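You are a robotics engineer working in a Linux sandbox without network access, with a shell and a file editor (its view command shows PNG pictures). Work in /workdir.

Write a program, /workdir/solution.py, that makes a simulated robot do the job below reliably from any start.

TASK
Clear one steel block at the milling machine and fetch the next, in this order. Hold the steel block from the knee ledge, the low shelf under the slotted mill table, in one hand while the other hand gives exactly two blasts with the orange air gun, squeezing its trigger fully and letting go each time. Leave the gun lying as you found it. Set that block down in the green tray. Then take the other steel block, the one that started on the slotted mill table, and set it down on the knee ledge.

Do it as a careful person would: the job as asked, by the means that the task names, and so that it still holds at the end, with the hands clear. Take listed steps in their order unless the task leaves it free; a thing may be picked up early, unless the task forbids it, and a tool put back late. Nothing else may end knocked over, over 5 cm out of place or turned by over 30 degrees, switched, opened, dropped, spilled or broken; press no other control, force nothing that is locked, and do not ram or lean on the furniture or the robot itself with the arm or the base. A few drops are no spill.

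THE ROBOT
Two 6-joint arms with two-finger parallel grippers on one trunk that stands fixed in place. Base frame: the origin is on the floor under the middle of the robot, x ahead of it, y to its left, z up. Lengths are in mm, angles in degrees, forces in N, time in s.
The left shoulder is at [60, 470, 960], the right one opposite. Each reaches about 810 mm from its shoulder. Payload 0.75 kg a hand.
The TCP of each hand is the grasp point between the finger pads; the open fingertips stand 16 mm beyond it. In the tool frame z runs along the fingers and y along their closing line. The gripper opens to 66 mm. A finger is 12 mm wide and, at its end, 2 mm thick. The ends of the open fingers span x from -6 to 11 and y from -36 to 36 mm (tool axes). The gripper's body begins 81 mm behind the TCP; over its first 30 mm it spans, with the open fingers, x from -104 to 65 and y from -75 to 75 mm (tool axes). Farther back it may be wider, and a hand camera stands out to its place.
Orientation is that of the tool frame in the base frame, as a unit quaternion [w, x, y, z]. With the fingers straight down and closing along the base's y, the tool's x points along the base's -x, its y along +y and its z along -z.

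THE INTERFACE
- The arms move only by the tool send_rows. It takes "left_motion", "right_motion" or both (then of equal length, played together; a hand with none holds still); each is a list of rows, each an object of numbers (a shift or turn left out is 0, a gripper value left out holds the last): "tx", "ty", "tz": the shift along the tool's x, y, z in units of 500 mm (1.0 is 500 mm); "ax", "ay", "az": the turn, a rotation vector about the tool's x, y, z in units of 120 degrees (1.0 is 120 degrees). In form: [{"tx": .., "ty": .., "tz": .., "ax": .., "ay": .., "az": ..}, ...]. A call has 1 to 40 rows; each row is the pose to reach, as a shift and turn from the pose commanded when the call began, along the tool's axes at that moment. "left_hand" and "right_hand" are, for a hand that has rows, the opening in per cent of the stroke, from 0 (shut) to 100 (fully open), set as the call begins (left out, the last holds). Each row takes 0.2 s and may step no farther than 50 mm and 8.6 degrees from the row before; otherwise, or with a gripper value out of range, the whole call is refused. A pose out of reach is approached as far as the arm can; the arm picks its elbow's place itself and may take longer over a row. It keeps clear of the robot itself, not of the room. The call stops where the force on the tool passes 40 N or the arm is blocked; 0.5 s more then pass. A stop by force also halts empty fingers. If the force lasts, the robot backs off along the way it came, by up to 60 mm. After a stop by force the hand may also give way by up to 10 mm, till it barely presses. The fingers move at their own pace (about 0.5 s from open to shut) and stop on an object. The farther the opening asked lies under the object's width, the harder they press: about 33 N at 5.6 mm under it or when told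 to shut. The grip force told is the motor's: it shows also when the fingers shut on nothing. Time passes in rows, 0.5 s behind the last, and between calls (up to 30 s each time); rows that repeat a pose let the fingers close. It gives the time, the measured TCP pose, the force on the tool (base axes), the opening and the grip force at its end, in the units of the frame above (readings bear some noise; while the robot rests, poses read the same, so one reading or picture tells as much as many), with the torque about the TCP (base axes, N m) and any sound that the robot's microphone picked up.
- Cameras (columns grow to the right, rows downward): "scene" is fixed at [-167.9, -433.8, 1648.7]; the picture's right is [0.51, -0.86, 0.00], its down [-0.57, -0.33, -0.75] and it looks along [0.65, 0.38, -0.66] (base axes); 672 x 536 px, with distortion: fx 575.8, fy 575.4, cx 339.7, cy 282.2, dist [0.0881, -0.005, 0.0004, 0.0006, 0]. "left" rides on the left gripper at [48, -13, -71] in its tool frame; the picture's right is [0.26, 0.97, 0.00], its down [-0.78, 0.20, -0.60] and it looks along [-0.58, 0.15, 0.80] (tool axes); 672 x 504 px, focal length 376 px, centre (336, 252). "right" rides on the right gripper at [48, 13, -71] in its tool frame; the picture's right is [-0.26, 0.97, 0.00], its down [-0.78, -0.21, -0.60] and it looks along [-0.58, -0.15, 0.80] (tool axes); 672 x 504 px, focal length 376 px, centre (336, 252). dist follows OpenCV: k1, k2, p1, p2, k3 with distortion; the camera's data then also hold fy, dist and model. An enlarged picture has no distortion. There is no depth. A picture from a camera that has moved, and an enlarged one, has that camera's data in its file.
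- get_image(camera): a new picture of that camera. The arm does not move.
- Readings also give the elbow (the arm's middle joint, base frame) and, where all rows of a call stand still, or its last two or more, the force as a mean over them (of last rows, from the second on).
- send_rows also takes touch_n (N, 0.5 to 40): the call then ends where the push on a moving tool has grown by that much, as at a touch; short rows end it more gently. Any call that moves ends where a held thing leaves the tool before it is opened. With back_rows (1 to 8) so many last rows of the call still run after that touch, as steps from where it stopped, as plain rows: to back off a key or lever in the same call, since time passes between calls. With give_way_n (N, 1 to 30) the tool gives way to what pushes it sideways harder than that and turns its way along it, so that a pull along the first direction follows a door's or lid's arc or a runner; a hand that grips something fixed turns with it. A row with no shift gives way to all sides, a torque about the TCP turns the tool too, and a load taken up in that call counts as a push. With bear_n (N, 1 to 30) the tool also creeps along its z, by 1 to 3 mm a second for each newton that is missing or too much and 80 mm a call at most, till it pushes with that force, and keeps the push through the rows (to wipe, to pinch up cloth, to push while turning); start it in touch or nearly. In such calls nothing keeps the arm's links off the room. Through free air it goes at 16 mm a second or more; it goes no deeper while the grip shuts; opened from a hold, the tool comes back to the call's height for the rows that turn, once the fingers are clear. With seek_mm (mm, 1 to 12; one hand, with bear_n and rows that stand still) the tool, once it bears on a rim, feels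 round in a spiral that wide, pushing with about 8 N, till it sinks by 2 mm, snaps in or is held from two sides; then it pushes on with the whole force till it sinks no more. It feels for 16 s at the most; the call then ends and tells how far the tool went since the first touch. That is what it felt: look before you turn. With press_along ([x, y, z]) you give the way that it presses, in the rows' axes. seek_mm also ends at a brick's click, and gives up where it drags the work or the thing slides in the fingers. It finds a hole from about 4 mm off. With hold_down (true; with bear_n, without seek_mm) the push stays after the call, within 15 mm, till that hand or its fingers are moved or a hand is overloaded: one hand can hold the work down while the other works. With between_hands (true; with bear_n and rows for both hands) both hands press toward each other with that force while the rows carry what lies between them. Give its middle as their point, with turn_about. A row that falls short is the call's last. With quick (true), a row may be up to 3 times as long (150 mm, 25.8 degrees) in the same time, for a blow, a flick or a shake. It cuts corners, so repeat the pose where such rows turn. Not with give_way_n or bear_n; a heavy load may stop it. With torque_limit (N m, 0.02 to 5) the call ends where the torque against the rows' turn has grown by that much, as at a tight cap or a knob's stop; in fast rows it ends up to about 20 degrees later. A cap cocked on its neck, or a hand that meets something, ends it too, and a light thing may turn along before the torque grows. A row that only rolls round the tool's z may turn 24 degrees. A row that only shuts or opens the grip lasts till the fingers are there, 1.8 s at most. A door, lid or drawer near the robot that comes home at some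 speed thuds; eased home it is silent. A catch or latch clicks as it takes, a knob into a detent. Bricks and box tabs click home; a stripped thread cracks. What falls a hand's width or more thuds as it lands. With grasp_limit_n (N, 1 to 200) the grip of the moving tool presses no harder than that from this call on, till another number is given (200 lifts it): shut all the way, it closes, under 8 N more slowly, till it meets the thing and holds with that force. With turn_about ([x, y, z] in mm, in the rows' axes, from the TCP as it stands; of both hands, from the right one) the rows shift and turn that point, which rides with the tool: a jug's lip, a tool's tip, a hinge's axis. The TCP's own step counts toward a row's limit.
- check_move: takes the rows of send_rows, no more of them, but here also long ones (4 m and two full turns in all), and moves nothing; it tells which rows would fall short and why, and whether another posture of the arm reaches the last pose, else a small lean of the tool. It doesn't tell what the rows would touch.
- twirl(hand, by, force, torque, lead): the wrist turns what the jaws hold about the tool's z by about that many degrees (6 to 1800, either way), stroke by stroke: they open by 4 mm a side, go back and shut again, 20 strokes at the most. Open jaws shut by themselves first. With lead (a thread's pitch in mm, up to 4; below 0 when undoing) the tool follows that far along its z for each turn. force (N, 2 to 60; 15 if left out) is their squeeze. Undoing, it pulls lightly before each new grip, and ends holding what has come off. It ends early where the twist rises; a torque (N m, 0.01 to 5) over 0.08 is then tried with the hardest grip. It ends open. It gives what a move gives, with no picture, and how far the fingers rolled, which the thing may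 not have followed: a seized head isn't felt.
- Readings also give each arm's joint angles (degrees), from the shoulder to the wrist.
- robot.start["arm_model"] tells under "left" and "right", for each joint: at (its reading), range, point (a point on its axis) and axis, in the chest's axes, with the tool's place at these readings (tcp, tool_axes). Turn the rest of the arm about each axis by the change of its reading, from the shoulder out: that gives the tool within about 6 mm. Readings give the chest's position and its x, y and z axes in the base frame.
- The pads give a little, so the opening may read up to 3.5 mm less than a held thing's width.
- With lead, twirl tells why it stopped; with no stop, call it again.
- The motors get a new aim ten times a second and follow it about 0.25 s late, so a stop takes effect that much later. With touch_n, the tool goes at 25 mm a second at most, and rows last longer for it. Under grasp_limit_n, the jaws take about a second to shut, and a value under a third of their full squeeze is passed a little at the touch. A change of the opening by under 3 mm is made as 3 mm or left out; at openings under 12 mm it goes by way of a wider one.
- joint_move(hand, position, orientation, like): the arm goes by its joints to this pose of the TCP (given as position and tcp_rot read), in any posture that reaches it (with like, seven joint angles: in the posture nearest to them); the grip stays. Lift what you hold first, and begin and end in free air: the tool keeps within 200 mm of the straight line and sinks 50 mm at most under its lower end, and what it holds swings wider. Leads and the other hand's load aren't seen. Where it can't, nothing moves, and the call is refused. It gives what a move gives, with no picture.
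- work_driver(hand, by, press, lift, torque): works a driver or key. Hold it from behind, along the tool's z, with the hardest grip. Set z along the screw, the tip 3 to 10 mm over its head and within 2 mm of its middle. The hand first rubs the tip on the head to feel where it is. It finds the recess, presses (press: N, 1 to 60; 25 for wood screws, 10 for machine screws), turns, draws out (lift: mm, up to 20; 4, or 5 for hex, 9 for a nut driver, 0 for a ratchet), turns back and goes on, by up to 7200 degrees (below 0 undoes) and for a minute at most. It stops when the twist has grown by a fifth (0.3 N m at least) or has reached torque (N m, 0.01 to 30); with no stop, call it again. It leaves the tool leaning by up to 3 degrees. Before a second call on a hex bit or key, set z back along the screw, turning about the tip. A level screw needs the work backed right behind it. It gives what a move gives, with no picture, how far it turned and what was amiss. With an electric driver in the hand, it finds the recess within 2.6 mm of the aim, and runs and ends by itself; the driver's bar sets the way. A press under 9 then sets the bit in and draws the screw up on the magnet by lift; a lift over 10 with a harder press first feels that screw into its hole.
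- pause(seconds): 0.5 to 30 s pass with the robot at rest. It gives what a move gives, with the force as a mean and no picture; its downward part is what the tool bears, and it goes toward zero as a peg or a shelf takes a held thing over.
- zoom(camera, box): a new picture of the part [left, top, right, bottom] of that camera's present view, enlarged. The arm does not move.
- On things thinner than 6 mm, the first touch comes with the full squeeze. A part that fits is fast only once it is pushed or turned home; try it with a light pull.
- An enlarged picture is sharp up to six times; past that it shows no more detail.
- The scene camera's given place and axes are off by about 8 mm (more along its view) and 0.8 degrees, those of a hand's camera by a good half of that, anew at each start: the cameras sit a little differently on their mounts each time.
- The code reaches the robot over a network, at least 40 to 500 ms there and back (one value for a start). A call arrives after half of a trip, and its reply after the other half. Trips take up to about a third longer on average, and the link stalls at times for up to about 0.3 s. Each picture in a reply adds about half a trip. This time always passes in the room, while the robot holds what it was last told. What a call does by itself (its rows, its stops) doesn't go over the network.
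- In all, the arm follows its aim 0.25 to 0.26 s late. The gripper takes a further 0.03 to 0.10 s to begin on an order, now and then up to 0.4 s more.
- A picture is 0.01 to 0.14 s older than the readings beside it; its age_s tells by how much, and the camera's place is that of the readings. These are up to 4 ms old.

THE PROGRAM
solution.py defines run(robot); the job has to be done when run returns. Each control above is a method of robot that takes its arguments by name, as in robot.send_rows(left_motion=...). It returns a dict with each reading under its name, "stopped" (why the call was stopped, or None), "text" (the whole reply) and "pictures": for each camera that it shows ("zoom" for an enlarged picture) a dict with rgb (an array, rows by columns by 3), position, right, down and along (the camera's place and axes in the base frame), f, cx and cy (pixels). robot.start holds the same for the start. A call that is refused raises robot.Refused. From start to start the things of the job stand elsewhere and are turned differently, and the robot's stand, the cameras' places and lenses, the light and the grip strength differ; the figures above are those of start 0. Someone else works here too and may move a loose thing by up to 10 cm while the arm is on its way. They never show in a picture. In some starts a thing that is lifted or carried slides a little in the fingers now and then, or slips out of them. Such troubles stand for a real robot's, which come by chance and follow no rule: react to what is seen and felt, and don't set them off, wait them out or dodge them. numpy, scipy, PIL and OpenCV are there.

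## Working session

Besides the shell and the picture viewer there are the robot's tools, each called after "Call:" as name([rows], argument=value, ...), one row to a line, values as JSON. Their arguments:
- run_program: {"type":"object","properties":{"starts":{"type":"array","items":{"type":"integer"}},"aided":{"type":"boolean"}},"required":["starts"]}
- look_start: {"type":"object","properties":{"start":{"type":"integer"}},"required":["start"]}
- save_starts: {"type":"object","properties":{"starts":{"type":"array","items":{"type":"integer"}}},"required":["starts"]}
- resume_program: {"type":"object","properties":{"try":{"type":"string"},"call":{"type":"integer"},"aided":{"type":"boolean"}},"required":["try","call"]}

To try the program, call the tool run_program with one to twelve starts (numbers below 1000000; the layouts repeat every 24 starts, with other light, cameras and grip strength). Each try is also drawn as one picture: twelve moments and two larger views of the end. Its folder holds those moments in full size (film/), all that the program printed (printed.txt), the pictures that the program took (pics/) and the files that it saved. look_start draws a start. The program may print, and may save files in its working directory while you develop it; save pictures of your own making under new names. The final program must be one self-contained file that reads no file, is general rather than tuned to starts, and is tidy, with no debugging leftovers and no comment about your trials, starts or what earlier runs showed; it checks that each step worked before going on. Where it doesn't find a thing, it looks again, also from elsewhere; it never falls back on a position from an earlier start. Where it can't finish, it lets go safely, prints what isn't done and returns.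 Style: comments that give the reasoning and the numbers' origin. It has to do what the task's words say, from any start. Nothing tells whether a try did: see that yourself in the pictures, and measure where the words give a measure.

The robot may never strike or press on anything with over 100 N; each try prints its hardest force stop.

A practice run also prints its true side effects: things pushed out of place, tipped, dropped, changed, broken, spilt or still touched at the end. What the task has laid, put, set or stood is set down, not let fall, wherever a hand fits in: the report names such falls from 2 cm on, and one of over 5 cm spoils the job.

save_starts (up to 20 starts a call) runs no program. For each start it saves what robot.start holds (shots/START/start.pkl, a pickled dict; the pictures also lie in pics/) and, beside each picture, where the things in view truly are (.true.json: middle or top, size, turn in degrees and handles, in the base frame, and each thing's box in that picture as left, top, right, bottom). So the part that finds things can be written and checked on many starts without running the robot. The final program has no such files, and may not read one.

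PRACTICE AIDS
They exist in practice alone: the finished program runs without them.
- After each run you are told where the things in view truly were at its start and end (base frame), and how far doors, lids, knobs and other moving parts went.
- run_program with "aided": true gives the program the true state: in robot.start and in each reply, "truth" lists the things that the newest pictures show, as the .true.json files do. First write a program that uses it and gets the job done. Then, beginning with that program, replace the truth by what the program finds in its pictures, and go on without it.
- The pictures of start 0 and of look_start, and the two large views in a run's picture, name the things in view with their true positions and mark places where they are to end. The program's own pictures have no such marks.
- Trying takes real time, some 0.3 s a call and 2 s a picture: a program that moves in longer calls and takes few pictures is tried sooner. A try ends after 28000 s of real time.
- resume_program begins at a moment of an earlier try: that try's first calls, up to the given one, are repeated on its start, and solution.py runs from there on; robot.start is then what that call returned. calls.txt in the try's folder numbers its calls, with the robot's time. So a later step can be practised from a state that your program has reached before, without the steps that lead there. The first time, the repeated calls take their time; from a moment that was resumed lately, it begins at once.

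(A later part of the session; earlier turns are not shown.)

Call:
run_program(starts=[448,449,450,451,452,453,454,455,456,457,458,463])

```text
start 448: the program ran to its end; ended at 350 s after 128 calls; force stops 0; side effects: none; picture: runs/041_start448/film.png
truly, at the start (base frame, mm): half-chamfered steel block middle [422.0, 76.0, 746.0], turned 10.0 degrees; orange air gun trigger middle [417.0, -134.0, 738.0], turned to -0.0 degrees (shut 0.0, open 14.0); green tray top [560.0, 206.0, 942.0], turned -91.0 degrees; raw steel block middle [661.0, -284.0, 958.0], turned 75.0 degrees; mill knee ledge top [400.0, -75.0, 728.0], turned -90.0 degrees; table lock lever middle [470.0, 65.0, 815.0], turned to 0.0 degrees (shut 0.0, open 70.0); green tray middle [560.0, 206.0, 954.0], turned -90.0 degrees; spindle middle [625.0, -70.0, 1168.0], turned to 0.0 degrees (shut 0.0, open 360.0); saddle lock lever middle [463.0, -272.0, 805.0], turned to 0.0 degrees (shut 0.0, open 70.0); mill table middle [599.0, -46.0, 911.0], slid to 0.0 (shut -60.0, open 60.0); quill lock lever middle [593.0, -198.0, 1332.0], turned to 0.0 degrees (shut 0.0, open 80.0); air blow gun middle [402.0, -101.0, 739.0], turned -94.0 degrees; quill middle [625.0, -70.0, 1292.0], slid to -0.0 (shut 0.0, open 60.0); flat file middle [631.0, -476.0, 947.0], turned -94.0 degrees; saddle middle [615.0, -75.0, 806.0], slid to 0.0 (shut -20.0, open 40.0); cross feed handwheel middle [306.0, -73.0, 645.0], turned to 0.0 degrees (shut 0.0, open 360.0)
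truly, at the end (base frame, mm): half-chamfered steel block middle [565.0, 210.0, 962.0], turned -1.0 degrees; orange air gun trigger middle [416.0, -138.0, 738.0], turned to -0.0 degrees (shut 0.0, open 14.0); green tray top [560.0, 206.0, 942.0], turned -91.0 degrees; raw steel block middle [395.0, 66.0, 746.0], turned 110.0 degrees; flat file middle [631.0, -476.0, 947.0], turned -94.0 degrees; left table handwheel middle [558.0, 486.0, 873.0], turned to 0.0 degrees (shut 0.0, open 360.0); green tray middle [560.0, 206.0, 954.0], turned -90.0 degrees; saddle lock lever middle [463.0, -272.0, 805.0], turned to 0.0 degrees (shut 0.0, open 70.0); right table handwheel middle [578.0, -586.0, 858.0], turned to 0.0 degrees (shut 0.0, open 360.0); quill lock lever middle [593.0, -198.0, 1332.0], turned to 0.0 degrees (shut 0.0, open 80.0)
truly, parts that move: orange air gun trigger turns from 0 (shut) to 14 (open) degrees: -0 at the start, -0 to 14 on the way, -0 at the end; table lock lever turns from 0 (shut) to 70 (open) degrees: 0 at the start, 0 to 0 on the way, 0 at the end; spindle turns from 0 (shut) to 360 (open) degrees: 0 at the start, 0 to 0 on the way, 0 at the end; saddle lock lever turns from 0 (shut) to 70 (open) degrees: 0 at the start, 0 to 0 on the way, 0 at the end; mill table slides from -60 (shut) to 60 (open) mm: 0 at the start, 0 to 0 on the way, 0 at the end; quill lock lever turns from 0 (shut) to 80 (open) degrees: 0 at the start, 0 to 0 on the way, 0 at the end; quill slides from 0 (shut) to 60 (open) mm: -0 at the start, -0 to -0 on the way, -0 at the end; saddle slides from -20 (shut) to 40 (open) mm: 0 at the start, 0 to 0 on the way, 0 at the end
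Done.

start 449: the program ran to its end; ended at 389 s after 141 calls; force stops 0; side effects: none; picture: runs/041_start449/film.png
truly, at the start (base frame, mm): half-chamfered steel block middle [406.0, 69.0, 746.0], turned -23.0 degrees; orange air gun trigger middle [417.0, -134.0, 738.0], turned to -0.0 degrees (shut 0.0, open 14.0); green tray top [560.0, 206.0, 942.0], turned -91.0 degrees; raw steel block middle [561.0, -256.0, 958.0], turned -161.0 degrees; mill knee ledge top [400.0, -75.0, 728.0], turned -90.0 degrees; spindle middle [625.0, -70.0, 1168.0], turned to 0.0 degrees (shut 0.0, open 360.0); green tray middle [560.0, 206.0, 954.0], turned -90.0 degrees; table lock lever middle [470.0, 65.0, 815.0], turned to 0.0 degrees (shut 0.0, open 70.0); saddle lock lever middle [463.0, -272.0, 805.0], turned to 0.0 degrees (shut 0.0, open 70.0); quill middle [625.0, -70.0, 1292.0], slid to -0.0 (shut 0.0, open 60.0); mill table middle [599.0, -46.0, 911.0], slid to 0.0 (shut -60.0, open 60.0); air blow gun middle [402.0, -101.0, 739.0], turned -94.0 degrees; flat file middle [631.0, -476.0, 947.0], turned -94.0 degrees
truly, at the end (base frame, mm): half-chamfered steel block middle [563.0, 206.0, 962.0], turned -2.0 degrees; orange air gun trigger middle [413.0, -137.0, 738.0], turned to -0.0 degrees (shut 0.0, open 14.0); green tray top [560.0, 206.0, 942.0], turned -91.0 degrees; raw steel block middle [397.0, 65.0, 746.0], turned -149.0 degrees; mill knee ledge top [400.0, -75.0, 728.0], turned -90.0 degrees; flat file middle [631.0, -476.0, 947.0], turned -94.0 degrees; green tray middle [560.0, 206.0, 954.0], turned -90.0 degrees; saddle lock lever middle [463.0, -272.0, 805.0], turned to 0.0 degrees (shut 0.0, open 70.0); right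 table handwheel middle [578.0, -586.0, 858.0], turned to 0.0 degrees (shut 0.0, open 360.0)
truly, parts that move: orange air gun trigger turns from 0 (shut) to 14 (open) degrees: -0 at the start, -0 to 14 on the way, -0 at the end; spindle turns from 0 (shut) to 360 (open) degrees: 0 at the start, 0 to 0 on the way, 0 at the end; table lock lever turns from 0 (shut) to 70 (open) degrees: 0 at the start, 0 to 0 on the way, 0 at the end; saddle lock lever turns from 0 (shut) to 70 (open) degrees: 0 at the start, 0 to 0 on the way, 0 at the end; quill slides from 0 (shut) to 60 (open) mm: -0 at the start, -0 to -0 on the way, -0 at the end; mill table slides from -60 (shut) to 60 (open) mm: 0 at the start, 0 to 0 on the way, 0 at the end; left table handwheel turns from 0 (shut) to 360 (open) degrees: 0 at the start, 0 to 0 on the way, 0 at the end; right table handwheel turns from 0 (shut) to 360 (open) degrees: 0 at the start, 0 to 0 on the way, 0 at the end
Done.

start 450: the program ran to its end; ended at 360 s after 124 calls; force stops 0; side effects: none; picture: runs/041_start450/film.png
truly, at the start (base frame, mm): half-chamfered steel block middle [400.0, 71.0, 746.0], turned -73.0 degrees; orange air gun trigger middle [417.0, -134.0, 738.0], turned to -0.0 degrees (shut 0.0, open 14.0); green tray top [560.0, 206.0, 942.0], turned -91.0 degrees; raw steel block middle [693.0, -324.0, 958.0], turned -19.0 degrees; mill knee ledge top [400.0, -75.0, 728.0], turned -90.0 degrees; left table handwheel middle [558.0, 486.0, 873.0], turned to 0.0 degrees (shut 0.0, open 360.0); mains switch middle [458.0, -125.0, 1422.0], turned to 90.0 degrees (shut 0.0, open 90.0); spindle middle [625.0, -70.0, 1168.0], turned to 0.0 degrees (shut 0.0, open 360.0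); green tray middle [560.0, 206.0, 954.0], turned -90.0 degrees; quill lock lever middle [593.0, -198.0, 1332.0], turned to 0.0 degrees (shut 0.0, open 80.0); saddle lock lever middle [463.0, -272.0, 805.0], turned to 0.0 degrees (shut 0.0, open 70.0); quill middle [625.0, -70.0, 1292.0], slid to -0.0 (shut 0.0, open 60.0); mill table middle [599.0, -46.0, 911.0], slid to 0.0 (shut -60.0, open 60.0); air blow gun middle [402.0, -101.0, 739.0], turned -94.0 degrees; flat file middle [631.0, -476.0, 947.0], turned -94.0 degrees; table lock lever middle [470.0, 65.0, 815.0], turned to 0.0 degrees (shut 0.0, open 70.0)
truly, at the end (base frame, mm): half-chamfered steel block middle [565.0, 206.0, 962.0], turned -89.0 degrees; orange air gun trigger middle [416.0, -138.0, 738.0], turned to -0.0 degrees (shut 0.0, open 14.0); green tray top [560.0, 206.0, 942.0], turned -91.0 degrees; raw steel block middle [395.0, 63.0, 746.0], turned 30.0 degrees; mill knee ledge top [400.0, -75.0, 728.0], turned -90.0 degrees; flat file middle [631.0, -476.0, 947.0], turned -94.0 degrees; left table handwheel middle [558.0, 486.0, 873.0], turned to 0.0 degrees (shut 0.0, open 360.0); green tray middle [560.0, 206.0, 954.0], turned -90.0 degrees; saddle lock lever middle [463.0, -272.0, 805.0], turned to 0.0 degrees (shut 0.0, open 70.0); right table handwheel middle [578.0, -586.0, 858.0], turned to 0.0 degrees (shut 0.0, open 360.0); quill lock lever middle [593.0, -198.0, 1332.0], turned to 0.0 degrees (shut 0.0, open 80.0)
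truly, parts that move: orange air gun trigger turns from 0 (shut) to 14 (open) degrees: -0 at the start, -0 to 14 on the way, -0 at the end; left table handwheel turns from 0 (shut) to 360 (open) degrees: 0 at the start, 0 to 0 on the way, 0 at the end; mains switch turns from 0 (shut) to 90 (open) degrees: 90 at the start, 90 to 90 on the way, 90 at the end; spindle turns from 0 (shut) to 360 (open) degrees: 0 at the start, 0 to 0 on the way, 0 at the end; quill lock lever turns from 0 (shut) to 80 (open) degrees: 0 at the start, 0 to 0 on the way, 0 at the end; saddle lock lever turns from 0 (shut) to 70 (open) degrees: 0 at the start, 0 to 0 on the way, 0 at the end; quill slides from 0 (shut) to 60 (open) mm: -0 at the start, -0 to -0 on the way, -0 at the end; mill table slides from -60 (shut) to 60 (open) mm: 0 at the start, 0 to 0 on the way, 0 at the end
Done.

start 451: the program ran to its end; ended at 358 s after 129 calls; force stops 0; side effects: none; picture: runs/041_start451/film.png
truly, at the start (base frame, mm): half-chamfered steel block middle [419.0, 64.0, 747.0], turned 6.0 degrees; orange air gun trigger middle [417.0, -134.0, 738.0], turned to -0.0 degrees (shut 0.0, open 14.0); green tray top [560.0, 205.0, 942.0], turned -91.0 degrees; raw steel block middle [633.0, -377.0, 958.0], turned -99.0 degrees; mill knee ledge top [400.0, -75.0, 728.0], turned -90.0 degrees; mains switch middle [458.0, -125.0, 1422.0], turned to 90.0 degrees (shut 0.0, open 90.0); green tray middle [560.0, 205.0, 954.0], turned -90.0 degrees; spindle middle [625.0, -70.0, 1168.0], turned to 0.0 degrees (shut 0.0, open 360.0); table lock lever middle [470.0, 65.0, 815.0], turned to 0.0 degrees (shut 0.0, open 70.0); quill lock lever middle [593.0, -198.0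, 1332.0], turned to 0.0 degrees (shut 0.0, open 80.0); saddle lock lever middle [463.0, -272.0, 805.0], turned to 0.0 degrees (shut 0.0, open 70.0); quill middle [625.0, -70.0, 1292.0], slid to -0.0 (shut 0.0, open 60.0); mill table middle [599.0, -46.0, 911.0], slid to 0.0 (shut -60.0, open 60.0); air blow gun middle [402.0, -101.0, 739.0], turned -94.0 degrees; flat file middle [631.0, -476.0, 947.0], turned -94.0 degrees
truly, at the end (base frame, mm): half-chamfered steel block middle [557.0, 210.0, 962.0], turned 0.0 degrees; orange air gun trigger middle [415.0, -136.0, 738.0], turned to -0.0 degrees (shut 0.0, open 14.0); green tray top [560.0, 205.0, 942.0], turned -91.0 degrees; flat file middle [631.0, -476.0, 947.0], turned -94.0 degrees; green tray middle [560.0, 205.0, 954.0], turned -90.0 degrees; saddle lock lever middle [463.0, -272.0, 805.0], turned to 0.0 degrees (shut 0.0, open 70.0); right table handwheel middle [578.0, -586.0, 858.0], turned to 0.0 degrees (shut 0.0, open 360.0); quill lock lever middle [593.0, -198.0, 1332.0], turned to 0.0 degrees (shut 0.0, open 80.0)
truly, parts that move: orange air gun trigger turns from 0 (shut) to 14 (open) degrees: -0 at the start, -0 to 14 on the way, -0 at the end; mains switch turns from 0 (shut) to 90 (open) degrees: 90 at the start, 90 to 90 on the way, 90 at the end; spindle turns from 0 (shut) to 360 (open) degrees: 0 at the start, 0 to 0 on the way, 0 at the end; table lock lever turns from 0 (shut) to 70 (open) degrees: 0 at the start, 0 to 0 on the way, 0 at the end; quill lock lever turns from 0 (shut) to 80 (open) degrees: 0 at the start, 0 to 0 on the way, 0 at the end; saddle lock lever turns from 0 (shut) to 70 (open) degrees: 0 at the start, 0 to 0 on the way, 0 at the end; quill slides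 from 0 (shut) to 60 (open) mm: -0 at the start, -0 to -0 on the way, -0 at the end; mill table slides from -60 (shut) to 60 (open) mm: 0 at the start, 0 to 0 on the way, 0 at the end
Done.

start 452: the program ran to its end; ended at 355 s after 128 calls; force stops 0; side effects: none; picture: runs/041_start452/film.png
truly, at the start (base frame, mm): half-chamfered steel block middle [418.0, 73.0, 746.0], turned 15.0 degrees; orange air gun trigger middle [417.0, -134.0, 738.0], turned to -0.0 degrees (shut 0.0, open 14.0); green tray top [560.0, 206.0, 942.0], turned -91.0 degrees; raw steel block middle [634.0, -339.0, 958.0], turned -170.0 degrees; mill knee ledge top [400.0, -75.0, 728.0], turned -90.0 degrees; spindle middle [625.0, -70.0, 1168.0], turned to 0.0 degrees (shut 0.0, open 360.0); table lock lever middle [470.0, 65.0, 815.0], turned to 0.0 degrees (shut 0.0, open 70.0); green tray middle [560.0, 206.0, 954.0], turned -90.0 degrees; saddle lock lever middle [463.0, -272.0, 805.0], turned to 0.0 degrees (shut 0.0, open 70.0); quill middle [625.0, -70.0, 1292.0], slid to -0.0 (shut 0.0, open 60.0); mill table middle [599.0, -46.0, 911.0], slid to 0.0 (shut -60.0, open 60.0); air blow gun middle [402.0, -101.0, 739.0], turned -94.0 degrees; flat file middle [631.0, -476.0, 947.0], turned -94.0 degrees
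truly, at the end (base frame, mm): half-chamfered steel block middle [560.0, 203.0, 962.0], turned 0.0 degrees; orange air gun trigger middle [415.0, -139.0, 738.0], turned to -0.0 degrees (shut 0.0, open 14.0); green tray top [560.0, 206.0, 942.0], turned -91.0 degrees; raw steel block middle [394.0, 60.0, 746.0], turned -148.0 degrees; mill knee ledge top [400.0, -75.0, 728.0], turned -90.0 degrees; flat file middle [631.0, -476.0, 947.0], turned -94.0 degrees; green tray middle [560.0, 206.0, 954.0], turned -90.0 degrees; saddle lock lever middle [463.0, -272.0, 805.0], turned to 0.0 degrees (shut 0.0, open 70.0); right table handwheel middle [578.0, -586.0, 858.0], turned to 0.0 degrees (shut 0.0, open 360.0)
truly, parts that move: orange air gun trigger turns from 0 (shut) to 14 (open) degrees: -0 at the start, -0 to 14 on the way, -0 at the end; spindle turns from 0 (shut) to 360 (open) degrees: 0 at the start, 0 to 0 on the way, 0 at the end; table lock lever turns from 0 (shut) to 70 (open) degrees: 0 at the start, 0 to 0 on the way, 0 at the end; saddle lock lever turns from 0 (shut) to 70 (open) degrees: 0 at the start, 0 to 0 on the way, 0 at the end; quill slides from 0 (shut) to 60 (open) mm: -0 at the start, -0 to -0 on the way, -0 at the end; mill table slides from -60 (shut) to 60 (open) mm: 0 at the start, 0 to 0 on the way, 0 at the end; left table handwheel turns from 0 (shut) to 360 (open) degrees: 0 at the start, 0 to 0 on the way, 0 at the end; right table handwheel turns from 0 (shut) to 360 (open) degrees: 0 at the start, 0 to 0 on the way, 0 at the end
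Done.

start 453: the program ran to its end; ended at 350 s after 126 calls; force stops 0; side effects: none; picture: runs/041_start453/film.png
truly, at the start (base frame, mm): half-chamfered steel block middle [392.0, 65.0, 746.0], turned -76.0 degrees; orange air gun trigger middle [417.0, -134.0, 738.0], turned to -0.0 degrees (shut 0.0, open 14.0); green tray top [560.0, 205.0, 942.0], turned -91.0 degrees; raw steel block middle [567.0, -236.0, 958.0], turned -18.0 degrees; mill knee ledge top [400.0, -75.0, 728.0], turned -90.0 degrees; quill lock lever middle [593.0, -198.0, 1332.0], turned to 0.0 degrees (shut 0.0, open 80.0); green tray middle [560.0, 205.0, 954.0], turned -90.0 degrees; table lock lever middle [470.0, 65.0, 815.0], turned to 0.0 degrees (shut 0.0, open 70.0); spindle middle [625.0, -70.0, 1168.0], turned to 0.0 degrees (shut 0.0, open 360.0); quill middle [625.0, -70.0, 1292.0], slid to -0.0 (shut 0.0, open 60.0); saddle lock lever middle [463.0, -272.0, 805.0], turned to 0.0 degrees (shut 0.0, open 70.0); mill table middle [599.0, -46.0, 911.0], slid to 0.0 (shut -60.0, open 60.0); flat file middle [631.0, -476.0, 947.0], turned -94.0 degrees; air blow gun middle [402.0, -101.0, 739.0], turned -94.0 degrees
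truly, at the end (base frame, mm): half-chamfered steel block middle [562.0, 203.0, 962.0], turned -101.0 degrees; orange air gun trigger middle [415.0, -139.0, 738.0], turned to -0.0 degrees (shut 0.0, open 14.0); green tray top [560.0, 205.0, 942.0], turned -91.0 degrees; raw steel block middle [396.0, 64.0, 746.0], turned 20.0 degrees; mill knee ledge top [400.0, -75.0, 728.0], turned -90.0 degrees; flat file middle [631.0, -476.0, 947.0], turned -94.0 degrees; left table handwheel middle [558.0, 485.0, 873.0], turned to 0.0 degrees (shut 0.0, open 360.0); green tray middle [560.0, 205.0, 954.0], turned -90.0 degrees; saddle lock lever middle [463.0, -272.0, 805.0], turned to 0.0 degrees (shut 0.0, open 70.0); right table handwheel middle [578.0, -586.0, 858.0], turned to 0.0 degrees (shut 0.0, open 360.0); quill lock lever middle [593.0, -198.0, 1332.0], turned to 0.0 degrees (shut 0.0, open 80.0)
truly, parts that move: orange air gun trigger turns from 0 (shut) to 14 (open) degrees: -0 at the start, -0 to 14 on the way, -0 at the end; quill lock lever turns from 0 (shut) to 80 (open) degrees: 0 at the start, 0 to 0 on the way, 0 at the end; table lock lever turns from 0 (shut) to 70 (open) degrees: 0 at the start, 0 to 0 on the way, 0 at the end; spindle turns from 0 (shut) to 360 (open) degrees: 0 at the start, 0 to 0 on the way, 0 at the end; quill slides from 0 (shut) to 60 (open) mm: -0 at the start, -0 to -0 on the way, -0 at the end; saddle lock lever turns from 0 (shut) to 70 (open) degrees: 0 at the start, 0 to 0 on the way, 0 at the end; mill table slides from -60 (shut) to 60 (open) mm: 0 at the start, 0 to 0 on the way, 0 at the end; left table handwheel turns from 0 (shut) to 360 (open) degrees: 0 at the start, 0 to 0 on the way, 0 at the end
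Done.

start 454: the program ran to its end; ended at 368 s after 126 calls; force stops 0; side effects: none; picture: runs/041_start454/film.png
truly, at the start (base frame, mm): half-chamfered steel block middle [415.0, 73.0, 746.0], turned -79.0 degrees; orange air gun trigger middle [417.0, -134.0, 738.0], turned to -0.0 degrees (shut 0.0, open 14.0); green tray top [560.0, 206.0, 942.0], turned -91.0 degrees; raw steel block middle [568.0, -250.0, 958.0], turned -45.0 degrees; mill knee ledge top [400.0, -75.0, 728.0], turned -90.0 degrees; spindle middle [625.0, -70.0, 1168.0], turned to 0.0 degrees (shut 0.0, open 360.0); quill lock lever middle [593.0, -198.0, 1332.0], turned to 0.0 degrees (shut 0.0, open 80.0); green tray middle [560.0, 206.0, 954.0], turned -90.0 degrees; table lock lever middle [470.0, 65.0, 815.0], turned to 0.0 degrees (shut 0.0, open 70.0); saddle lock lever middle [463.0, -272.0, 805.0], turned to 0.0 degrees (shut 0.0, open 70.0); quill middle [625.0, -70.0, 1292.0], slid to -0.0 (shut 0.0, open 60.0); mill table middle [599.0, -46.0, 911.0], slid to 0.0 (shut -60.0, open 60.0); air blow gun middle [402.0, -101.0, 739.0], turned -94.0 degrees; flat file middle [631.0, -476.0, 947.0], turned -94.0 degrees
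truly, at the end (base frame, mm): half-chamfered steel block middle [566.0, 204.0, 962.0], turned -90.0 degrees; orange air gun trigger middle [416.0, -139.0, 738.0], turned to -0.0 degrees (shut 0.0, open 14.0); green tray top [560.0, 206.0, 942.0], turned -91.0 degrees; flat file middle [631.0, -476.0, 947.0], turned -94.0 degrees; left table handwheel middle [558.0, 486.0, 873.0], turned to 0.0 degrees (shut 0.0, open 360.0); green tray middle [560.0, 206.0, 954.0], turned -90.0 degrees; saddle lock lever middle [463.0, -272.0, 805.0], turned to 0.0 degrees (shut 0.0, open 70.0); right table handwheel middle [578.0, -586.0, 858.0], turned to 0.0 degrees (shut 0.0, open 360.0); quill lock lever middle [593.0, -198.0, 1332.0], turned to 0.0 degrees (shut 0.0, open 80.0)
truly, parts that move: orange air gun trigger turns from 0 (shut) to 14 (open) degrees: -0 at the start, -0 to 14 on the way, -0 at the end; spindle turns from 0 (shut) to 360 (open) degrees: 0 at the start, 0 to 0 on the way, 0 at the end; quill lock lever turns from 0 (shut) to 80 (open) degrees: 0 at the start, 0 to 0 on the way, 0 at the end; table lock lever turns from 0 (shut) to 70 (open) degrees: 0 at the start, 0 to 0 on the way, 0 at the end; saddle lock lever turns from 0 (shut) to 70 (open) degrees: 0 at the start, 0 to 0 on the way, 0 at the end; quill slides from 0 (shut) to 60 (open) mm: -0 at the start, -0 to -0 on the way, -0 at the end; mill table slides from -60 (shut) to 60 (open) mm: 0 at the start, 0 to 0 on the way, 0 at the end; left table handwheel turns from 0 (shut) to 360 (open) degrees: 0 at the start, 0 to 0 on the way, 0 at the end
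Done.

start 455: the program ran to its end; ended at 344 s after 125 calls; force stops 0; side effects: none; picture: runs/041_start455/film.png
truly, at the start (base frame, mm): half-chamfered steel block middle [423.0, 73.0, 746.0], turned 36.0 degrees; orange air gun trigger middle [417.0, -134.0, 738.0], turned to -0.0 degrees (shut 0.0, open 14.0); green tray top [560.0, 205.0, 942.0], turned -91.0 degrees; raw steel block middle [558.0, -409.0, 958.0], turned -9.0 degrees; mill knee ledge top [400.0, -75.0, 728.0], turned -90.0 degrees; left table handwheel middle [558.0, 485.0, 873.0], turned to 0.0 degrees (shut 0.0, open 360.0); mains switch middle [458.0, -125.0, 1422.0], turned to 90.0 degrees (shut 0.0, open 90.0); spindle middle [625.0, -70.0, 1168.0], turned to 0.0 degrees (shut 0.0, open 360.0); quill lock lever middle [593.0, -198.0, 1332.0], turned to 0.0 degrees (shut 0.0, open 80.0); green tray middle [560.0, 205.0, 954.0], turned -90.0 degrees; saddle lock lever middle [463.0, -272.0, 805.0], turned to 0.0 degrees (shut 0.0, open 70.0); quill middle [625.0, -70.0, 1292.0], slid to -0.0 (shut 0.0, open 60.0); speed dial middle [458.0, -125.0, 1475.0], turned to 0.0 degrees (shut -50.0, open 50.0); mill table middle [599.0, -46.0, 911.0], slid to 0.0 (shut -60.0, open 60.0); air blow gun middle [402.0, -101.0, 739.0], turned -94.0 degrees; flat file middle [631.0, -476.0, 947.0], turned -94.0 degrees
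truly, at the end (base frame, mm): half-chamfered steel block middle [572.0, 204.0, 962.0], turned 87.0 degrees; orange air gun trigger middle [416.0, -137.0, 738.0], turned to -0.0 degrees (shut 0.0, open 14.0); green tray top [560.0, 205.0, 942.0], turned -91.0 degrees; raw steel block middle [402.0, 65.0, 746.0], turned 29.0 degrees; mill knee ledge top [400.0, -75.0, 728.0], turned -90.0 degrees; flat file middle [631.0, -476.0, 947.0], turned -94.0 degrees; left table handwheel middle [558.0, 485.0, 873.0], turned to 0.0 degrees (shut 0.0, open 360.0); green tray middle [560.0, 205.0, 954.0], turned -90.0 degrees; saddle lock lever middle [463.0, -272.0, 805.0], turned to 0.0 degrees (shut 0.0, open 70.0); right table handwheel middle [578.0, -586.0, 858.0], turned to 0.0 degrees (shut 0.0, open 360.0); quill lock lever middle [593.0, -198.0, 1332.0], turned to 0.0 degrees (shut 0.0, open 80.0)
truly, parts that move: orange air gun trigger turns from 0 (shut) to 14 (open) degrees: -0 at the start, -0 to 14 on the way, -0 at the end; left table handwheel turns from 0 (shut) to 360 (open) degrees: 0 at the start, 0 to 0 on the way, 0 at the end; mains switch turns from 0 (shut) to 90 (open) degrees: 90 at the start, 90 to 90 on the way, 90 at the end; spindle turns from 0 (shut) to 360 (open) degrees: 0 at the start, 0 to 0 on the way, 0 at the end; quill lock lever turns from 0 (shut) to 80 (open) degrees: 0 at the start, 0 to 0 on the way, 0 at the end; saddle lock lever turns from 0 (shut) to 70 (open) degrees: 0 at the start, 0 to 0 on the way, 0 at the end; quill slides from 0 (shut) to 60 (open) mm: -0 at the start, -0 to -0 on the way, -0 at the end; speed dial turns from -50 (shut) to 50 (open) degrees: 0 at the start, 0 to 0 on the way, 0 at the end
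Done.

start 456: the program ran to its end; ended at 353 s after 125 calls; force stops 0; side effects: none; picture: runs/041_start456/film.png
truly, at the start (base frame, mm): half-chamfered steel block middle [392.0, 65.0, 746.0], turned -76.0 degrees; orange air gun trigger middle [417.0, -134.0, 738.0], turned to -0.0 degrees (shut 0.0, open 14.0); green tray top [560.0, 205.0, 942.0], turned -91.0 degrees; raw steel block middle [636.0, -374.0, 958.0], turned -77.0 degrees; mill knee ledge top [400.0, -75.0, 728.0], turned -90.0 degrees; left table handwheel middle [558.0, 485.0, 873.0], turned to 0.0 degrees (shut 0.0, open 360.0); quill lock lever middle [593.0, -198.0, 1332.0], turned to 0.0 degrees (shut 0.0, open 80.0); mains switch middle [458.0, -125.0, 1422.0], turned to 90.0 degrees (shut 0.0, open 90.0); saddle lock lever middle [463.0, -272.0, 805.0], turned to 0.0 degrees (shut 0.0, open 70.0); green tray middle [560.0, 205.0, 954.0], turned -90.0 degrees; spindle middle [625.0, -70.0, 1168.0], turned to 0.0 degrees (shut 0.0, open 360.0); flat file middle [631.0, -476.0, 947.0], turned -94.0 degrees; quill middle [625.0, -70.0, 1292.0], slid to -0.0 (shut 0.0, open 60.0); speed dial middle [458.0, -125.0, 1475.0], turned to 0.0 degrees (shut -50.0, open 50.0); mill table middle [599.0, -46.0, 911.0], slid to 0.0 (shut -60.0, open 60.0); air blow gun middle [402.0, -101.0, 739.0], turned -94.0 degrees
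truly, at the end (base frame, mm): half-chamfered steel block middle [561.0, 207.0, 962.0], turned -99.0 degrees; orange air gun trigger middle [414.0, -139.0, 738.0], turned to -0.0 degrees (shut 0.0, open 14.0); green tray top [560.0, 205.0, 942.0], turned -91.0 degrees; raw steel block middle [392.0, 66.0, 746.0], turned -68.0 degrees; mill knee ledge top [400.0, -75.0, 728.0], turned -90.0 degrees; flat file middle [631.0, -476.0, 947.0], turned -94.0 degrees; left table handwheel middle [558.0, 485.0, 873.0], turned to 0.0 degrees (shut 0.0, open 360.0); green tray middle [560.0, 205.0, 954.0], turned -90.0 degrees; saddle lock lever middle [463.0, -272.0, 805.0], turned to 0.0 degrees (shut 0.0, open 70.0); right table handwheel middle [578.0, -586.0, 858.0], turned to 0.0 degrees (shut 0.0, open 360.0); quill lock lever middle [593.0, -198.0, 1332.0], turned to 0.0 degrees (shut 0.0, open 80.0)
truly, parts that move: orange air gun trigger turns from 0 (shut) to 14 (open) degrees: -0 at the start, -0 to 14 on the way, -0 at the end; left table handwheel turns from 0 (shut) to 360 (open) degrees: 0 at the start, 0 to 0 on the way, 0 at the end; quill lock lever turns from 0 (shut) to 80 (open) degrees: 0 at the start, 0 to 0 on the way, 0 at the end; mains switch turns from 0 (shut) to 90 (open) degrees: 90 at the start, 90 to 90 on the way, 90 at the end; saddle lock lever turns from 0 (shut) to 70 (open) degrees: 0 at the start, 0 to 0 on the way, 0 at the end; spindle turns from 0 (shut) to 360 (open) degrees: 0 at the start, 0 to 0 on the way, 0 at the end; quill slides from 0 (shut) to 60 (open) mm: -0 at the start, -0 to -0 on the way, -0 at the end; speed dial turns from -50 (shut) to 50 (open) degrees: 0 at the start, 0 to 0 on the way, 0 at the end
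Done.

start 457: the program ran to its end; ended at 445 s after 137 calls; force stops 0; side effects: none; picture: runs/041_start457/film.png
truly, at the start (base frame, mm): half-chamfered steel block middle [413.0, -29.0, 746.0], turned 77.0 degrees; orange air gun trigger middle [417.0, -234.0, 738.0], turned to -0.0 degrees (shut 0.0, open 14.0); green tray top [560.0, 105.0, 942.0], turned -91.0 degrees; raw steel block middle [633.0, -313.0, 958.0], turned -175.0 degrees; mill knee ledge top [400.0, -175.0, 728.0], turned -90.0 degrees; left table handwheel middle [558.0, 385.0, 873.0], turned to 0.0 degrees (shut 0.0, open 360.0); mains switch middle [458.0, -225.0, 1422.0], turned to 90.0 degrees (shut 0.0, open 90.0); spindle middle [625.0, -170.0, 1168.0], turned to 0.0 degrees (shut 0.0, open 360.0); quill lock lever middle [593.0, -298.0, 1332.0], turned to 0.0 degrees (shut 0.0, open 80.0); quill middle [625.0, -170.0, 1292.0], slid to -0.0 (shut 0.0, open 60.0); speed dial middle [458.0, -225.0, 1475.0], turned to 0.0 degrees (shut -50.0, open 50.0); mill table middle [599.0, -146.0, 911.0], slid to 0.0 (shut -60.0, open 60.0); saddle lock lever middle [463.0, -372.0, 805.0], turned to 0.0 degrees (shut 0.0, open 70.0); air blow gun middle [402.0, -201.0, 739.0], turned -94.0 degrees; green tray middle [560.0, 105.0, 954.0], turned -90.0 degrees; start button middle [461.0, -195.0, 1540.0], slid to -0.0 (shut 0.0, open 5.0)
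truly, at the end (base frame, mm): half-chamfered steel block middle [562.0, 104.0, 962.0], turned 69.0 degrees; orange air gun trigger middle [413.0, -238.0, 738.0], turned to -0.0 degrees (shut 0.0, open 14.0); green tray top [560.0, 105.0, 942.0], turned -91.0 degrees; raw steel block middle [387.0, -34.0, 746.0], turned -150.0 degrees; mill knee ledge top [400.0, -175.0, 728.0], turned -90.0 degrees; flat file middle [631.0, -576.0, 947.0], turned -94.0 degrees; left table handwheel middle [558.0, 385.0, 873.0], turned to 0.0 degrees (shut 0.0, open 360.0); saddle lock lever middle [463.0, -372.0, 805.0], turned to 0.0 degrees (shut 0.0, open 70.0); quill lock lever middle [593.0, -298.0, 1332.0], turned to 0.0 degrees (shut 0.0, open 80.0); mains switch middle [458.0, -225.0, 1422.0], turned to 90.0 degrees (shut 0.0, open 90.0); spindle middle [625.0, -170.0, 1168.0], turned to 0.0 degrees (shut 0.0, open 360.0); speed dial middle [458.0, -225.0, 1475.0], turned to 0.0 degrees (shut -50.0, open 50.0)
truly, parts that move: orange air gun trigger turns from 0 (shut) to 14 (open) degrees: -0 at the start, -0 to 14 on the way, -0 at the end; left table handwheel turns from 0 (shut) to 360 (open) degrees: 0 at the start, 0 to 0 on the way, 0 at the end; mains switch turns from 0 (shut) to 90 (open) degrees: 90 at the start, 90 to 90 on the way, 90 at the end; spindle turns from 0 (shut) to 360 (open) degrees: 0 at the start, 0 to 0 on the way, 0 at the end; quill lock lever turns from 0 (shut) to 80 (open) degrees: 0 at the start, 0 to 0 on the way, 0 at the end; quill slides from 0 (shut) to 60 (open) mm: -0 at the start, -0 to -0 on the way, -0 at the end; speed dial turns from -50 (shut) to 50 (open) degrees: 0 at the start, 0 to 0 on the way, 0 at the end; mill table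 slides from -60 (shut) to 60 (open) mm: 0 at the start, 0 to 0 on the way, 0 at the end
Done.

start 458: the program ran to its end; ended at 366 s after 128 calls; force stops 0; side effects: none; picture: runs/041_start458/film.png
truly, at the start (base frame, mm): half-chamfered steel block middle [425.0, 69.0, 746.0], turned 59.0 degrees; orange air gun trigger middle [417.0, -134.0, 738.0], turned to -0.0 degrees (shut 0.0, open 14.0); green tray top [560.0, 206.0, 942.0], turned -91.0 degrees; raw steel block middle [685.0, -364.0, 958.0], turned 105.0 degrees; mill knee ledge top [400.0, -75.0, 728.0], turned -90.0 degrees; left table handwheel middle [558.0, 486.0, 873.0], turned to 0.0 degrees (shut 0.0, open 360.0); mains switch middle [458.0, -125.0, 1422.0], turned to 90.0 degrees (shut 0.0, open 90.0); spindle middle [625.0, -70.0, 1168.0], turned to 0.0 degrees (shut 0.0, open 360.0); quill lock lever middle [593.0, -198.0, 1332.0], turned to 0.0 degrees (shut 0.0, open 80.0); green tray middle [560.0, 206.0, 954.0], turned -90.0 degrees; saddle lock lever middle [463.0, -272.0, 805.0], turned to 0.0 degrees (shut 0.0, open 70.0); quill middle [625.0, -70.0, 1292.0], slid to -0.0 (shut 0.0, open 60.0); speed dial middle [458.0, -125.0, 1475.0], turned to 0.0 degrees (shut -50.0, open 50.0); mill table middle [599.0, -46.0, 911.0], slid to 0.0 (shut -60.0, open 60.0); air blow gun middle [402.0, -101.0, 739.0], turned -94.0 degrees; flat file middle [631.0, -476.0, 947.0], turned -94.0 degrees
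truly, at the end (base frame, mm): half-chamfered steel block middle [566.0, 208.0, 962.0], turned 88.0 degrees; orange air gun trigger middle [420.0, -136.0, 738.0], turned to -0.0 degrees (shut 0.0, open 14.0); green tray top [560.0, 206.0, 942.0], turned -91.0 degrees; raw steel block middle [393.0, 67.0, 746.0], turned 129.0 degrees; mill knee ledge top [400.0, -75.0, 728.0], turned -90.0 degrees; flat file middle [631.0, -476.0, 947.0], turned -94.0 degrees; left table handwheel middle [558.0, 486.0, 873.0], turned to 0.0 degrees (shut 0.0, open 360.0); green tray middle [560.0, 206.0, 954.0], turned -90.0 degrees; saddle lock lever middle [463.0, -272.0, 805.0], turned to 0.0 degrees (shut 0.0, open 70.0); right table handwheel middle [578.0, -586.0, 858.0], turned to 0.0 degrees (shut 0.0, open 360.0); quill lock lever middle [593.0, -198.0, 1332.0], turned to 0.0 degrees (shut 0.0, open 80.0)
truly, parts that move: orange air gun trigger turns from 0 (shut) to 14 (open) degrees: -0 at the start, -0 to 14 on the way, -0 at the end; left table handwheel turns from 0 (shut) to 360 (open) degrees: 0 at the start, 0 to 0 on the way, 0 at the end; mains switch turns from 0 (shut) to 90 (open) degrees: 90 at the start, 90 to 90 on the way, 90 at the end; spindle turns from 0 (shut) to 360 (open) degrees: 0 at the start, 0 to 0 on the way, 0 at the end; quill lock lever turns from 0 (shut) to 80 (open) degrees: 0 at the start, 0 to 0 on the way, 0 at the end; saddle lock lever turns from 0 (shut) to 70 (open) degrees: 0 at the start, 0 to 0 on the way, 0 at the end; quill slides from 0 (shut) to 60 (open) mm: -0 at the start, -0 to -0 on the way, -0 at the end; speed dial turns from -50 (shut) to 50 (open) degrees: 0 at the start, 0 to 0 on the way, 0 at the end
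Done.

start 463: the program ran to its end; ended at 405 s after 148 calls; force stops 0; side effects: none; picture: runs/041_start463/film.png
truly, at the start (base frame, mm): half-chamfered steel block middle [385.0, -25.0, 746.0], turned -74.0 degrees; orange air gun trigger middle [417.0, -234.0, 738.0], turned to -0.0 degrees (shut 0.0, open 14.0); green tray top [560.0, 106.0, 942.0], turned -91.0 degrees; raw steel block middle [623.0, -333.0, 958.0], turned -55.0 degrees; mill knee ledge top [400.0, -175.0, 728.0], turned -90.0 degrees; left table handwheel middle [558.0, 386.0, 873.0], turned to 0.0 degrees (shut 0.0, open 360.0); mains switch middle [458.0, -225.0, 1422.0], turned to 90.0 degrees (shut 0.0, open 90.0); spindle middle [625.0, -170.0, 1168.0], turned to 0.0 degrees (shut 0.0, open 360.0); quill lock lever middle [593.0, -298.0, 1332.0], turned to 0.0 degrees (shut 0.0, open 80.0); quill middle [625.0, -170.0, 1292.0], slid to -0.0 (shut 0.0, open 60.0); mill table middle [599.0, -146.0, 911.0], slid to 0.0 (shut -60.0, open 60.0); saddle lock lever middle [463.0, -372.0, 805.0], turned to 0.0 degrees (shut 0.0, open 70.0); air blow gun middle [402.0, -201.0, 739.0], turned -94.0 degrees; table lock lever middle [470.0, -35.0, 815.0], turned to 0.0 degrees (shut 0.0, open 70.0); green tray middle [560.0, 106.0, 954.0], turned -90.0 degrees
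truly, at the end (base frame, mm): half-chamfered steel block middle [554.0, 107.0, 962.0], turned -110.0 degrees; orange air gun trigger middle [414.0, -240.0, 738.0], turned to -0.0 degrees (shut 0.0, open 14.0); green tray top [560.0, 106.0, 942.0], turned -91.0 degrees; raw steel block middle [396.0, -37.0, 746.0], turned -60.0 degrees; mill knee ledge top [400.0, -175.0, 728.0], turned -90.0 degrees; flat file middle [631.0, -576.0, 947.0], turned -94.0 degrees; left table handwheel middle [558.0, 386.0, 873.0], turned to 0.0 degrees (shut 0.0, open 360.0); saddle lock lever middle [463.0, -372.0, 805.0], turned to 0.0 degrees (shut 0.0, open 70.0); quill lock lever middle [593.0, -298.0, 1332.0], turned to 0.0 degrees (shut 0.0, open 80.0); mains switch middle [458.0, -225.0, 1422.0], turned to 90.0 degrees (shut 0.0, open 90.0); spindle middle [625.0, -170.0, 1168.0], turned to 0.0 degrees (shut 0.0, open 360.0); green tray middle [560.0, 106.0, 954.0], turned -90.0 degrees
truly, parts that move: orange air gun trigger turns from 0 (shut) to 14 (open) degrees: -0 at the start, -0 to 14 on the way, -0 at the end; left table handwheel turns from 0 (shut) to 360 (open) degrees: 0 at the start, 0 to 0 on the way, 0 at the end; mains switch turns from 0 (shut) to 90 (open) degrees: 90 at the start, 90 to 90 on the way, 90 at the end; spindle turns from 0 (shut) to 360 (open) degrees: 0 at the start, 0 to 0 on the way, 0 at the end; quill lock lever turns from 0 (shut) to 80 (open) degrees: 0 at the start, 0 to 0 on the way, 0 at the end; quill slides from 0 (shut) to 60 (open) mm: -0 at the start, -0 to -0 on the way, -0 at the end; mill table slides from -60 (shut) to 60 (open) mm: 0 at the start, 0 to 0 on the way, 0 at the end; saddle lock lever turns from 0 (shut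) to 70 (open) degrees: 0 at the start, 0 to 0 on the way, 0 at the end
the right arm stopped in row 1 (right hand): the held thing left the tool; the commanded pose is now the measured one
the block from the table is not in the right hand
Done.
```

```bash
cd /workdir && python - <<'E'
import glob
from PIL import Image,ImageDraw
fs=[]
for s in (451,454):
    fs+=sorted(glob.glob(f'runs/041_start{s}/pics/*_left.png'))[-1:]+sorted(glob.glob(f'runs/041_start{s}/pics/*_right.png'))[-1:]
fs+=sorted(glob.glob('runs/041_start463/pics/*_right.png'))[-8:]
W=Image.new('RGB',(4*336,3*252))
for i,f in enumerate(fs[:12]):
    im=Image.open(f).convert('RGB').resize((336,252)); ImageDraw.Draw(im).text((4,4),f[14:17]+' '+f.split('/')[-1],fill='yellow',font_size=18); W.paste(im,(i%4*336,i//4*252))
W.save('my/check041.png')
E
cmp solution.py runs/041_start463/solution.py && echo same; grep -nE "open\(|pickle|truth|import " solution.py; grep -niE "start [0-9]|trial|earlier|tried|\brun[s ]" solution.py; python -m pyflakes solution.py 2>/dev/null; awk 'length>100' solution.py
```

```text
same
10:import functools
11:import heapq
12:import itertools
13:import math
15:import cv2
16:import numpy as np
17:from scipy.spatial import cKDTree
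18:from scipy.spatial.transform import Rotation
252:        """Run through rows of true joint angles."""
271:        """Run through rows; a stop that may be due to friction alone gets one slower try."""
517:            for share in np.linspace(0, 1.6, 9):  # beyond their wedges the fingers run straight
882:        # twentieth larger or smaller, so those heights are tried too, at a loss of score.
```

View /workdir/my/check041.png

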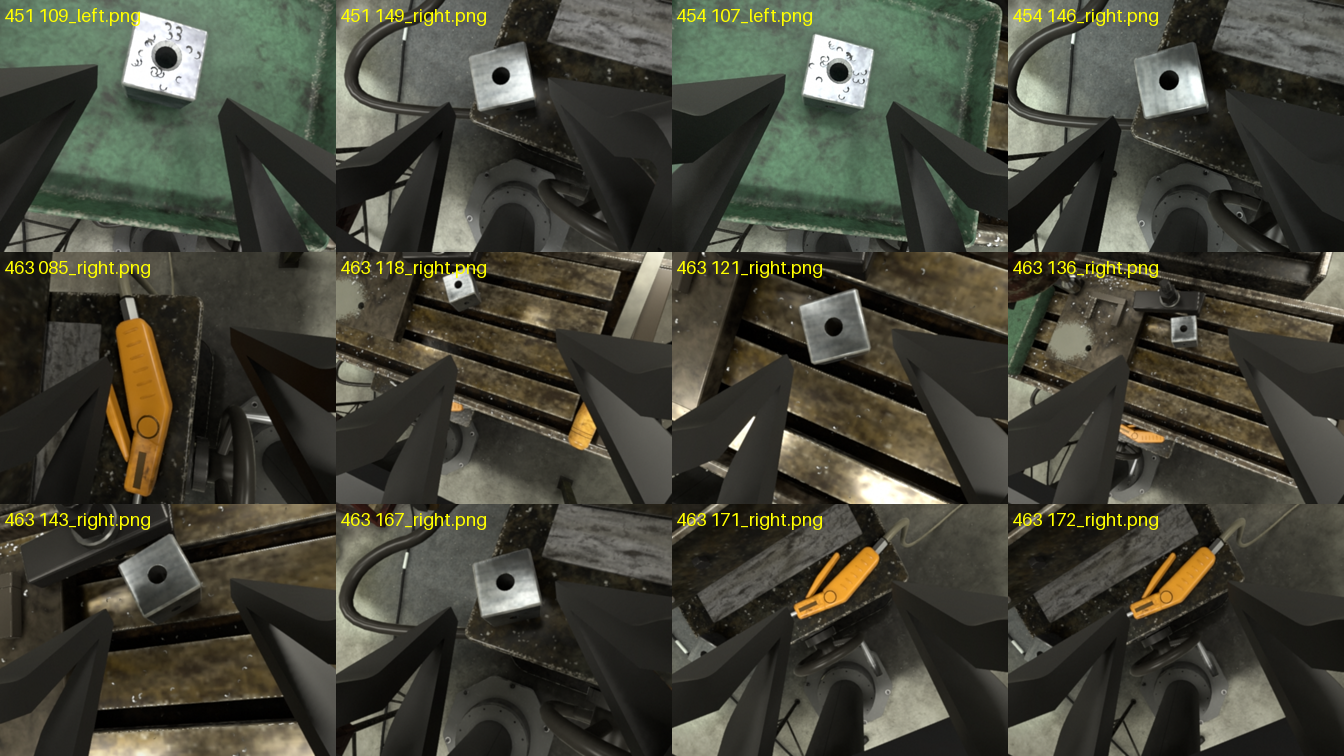

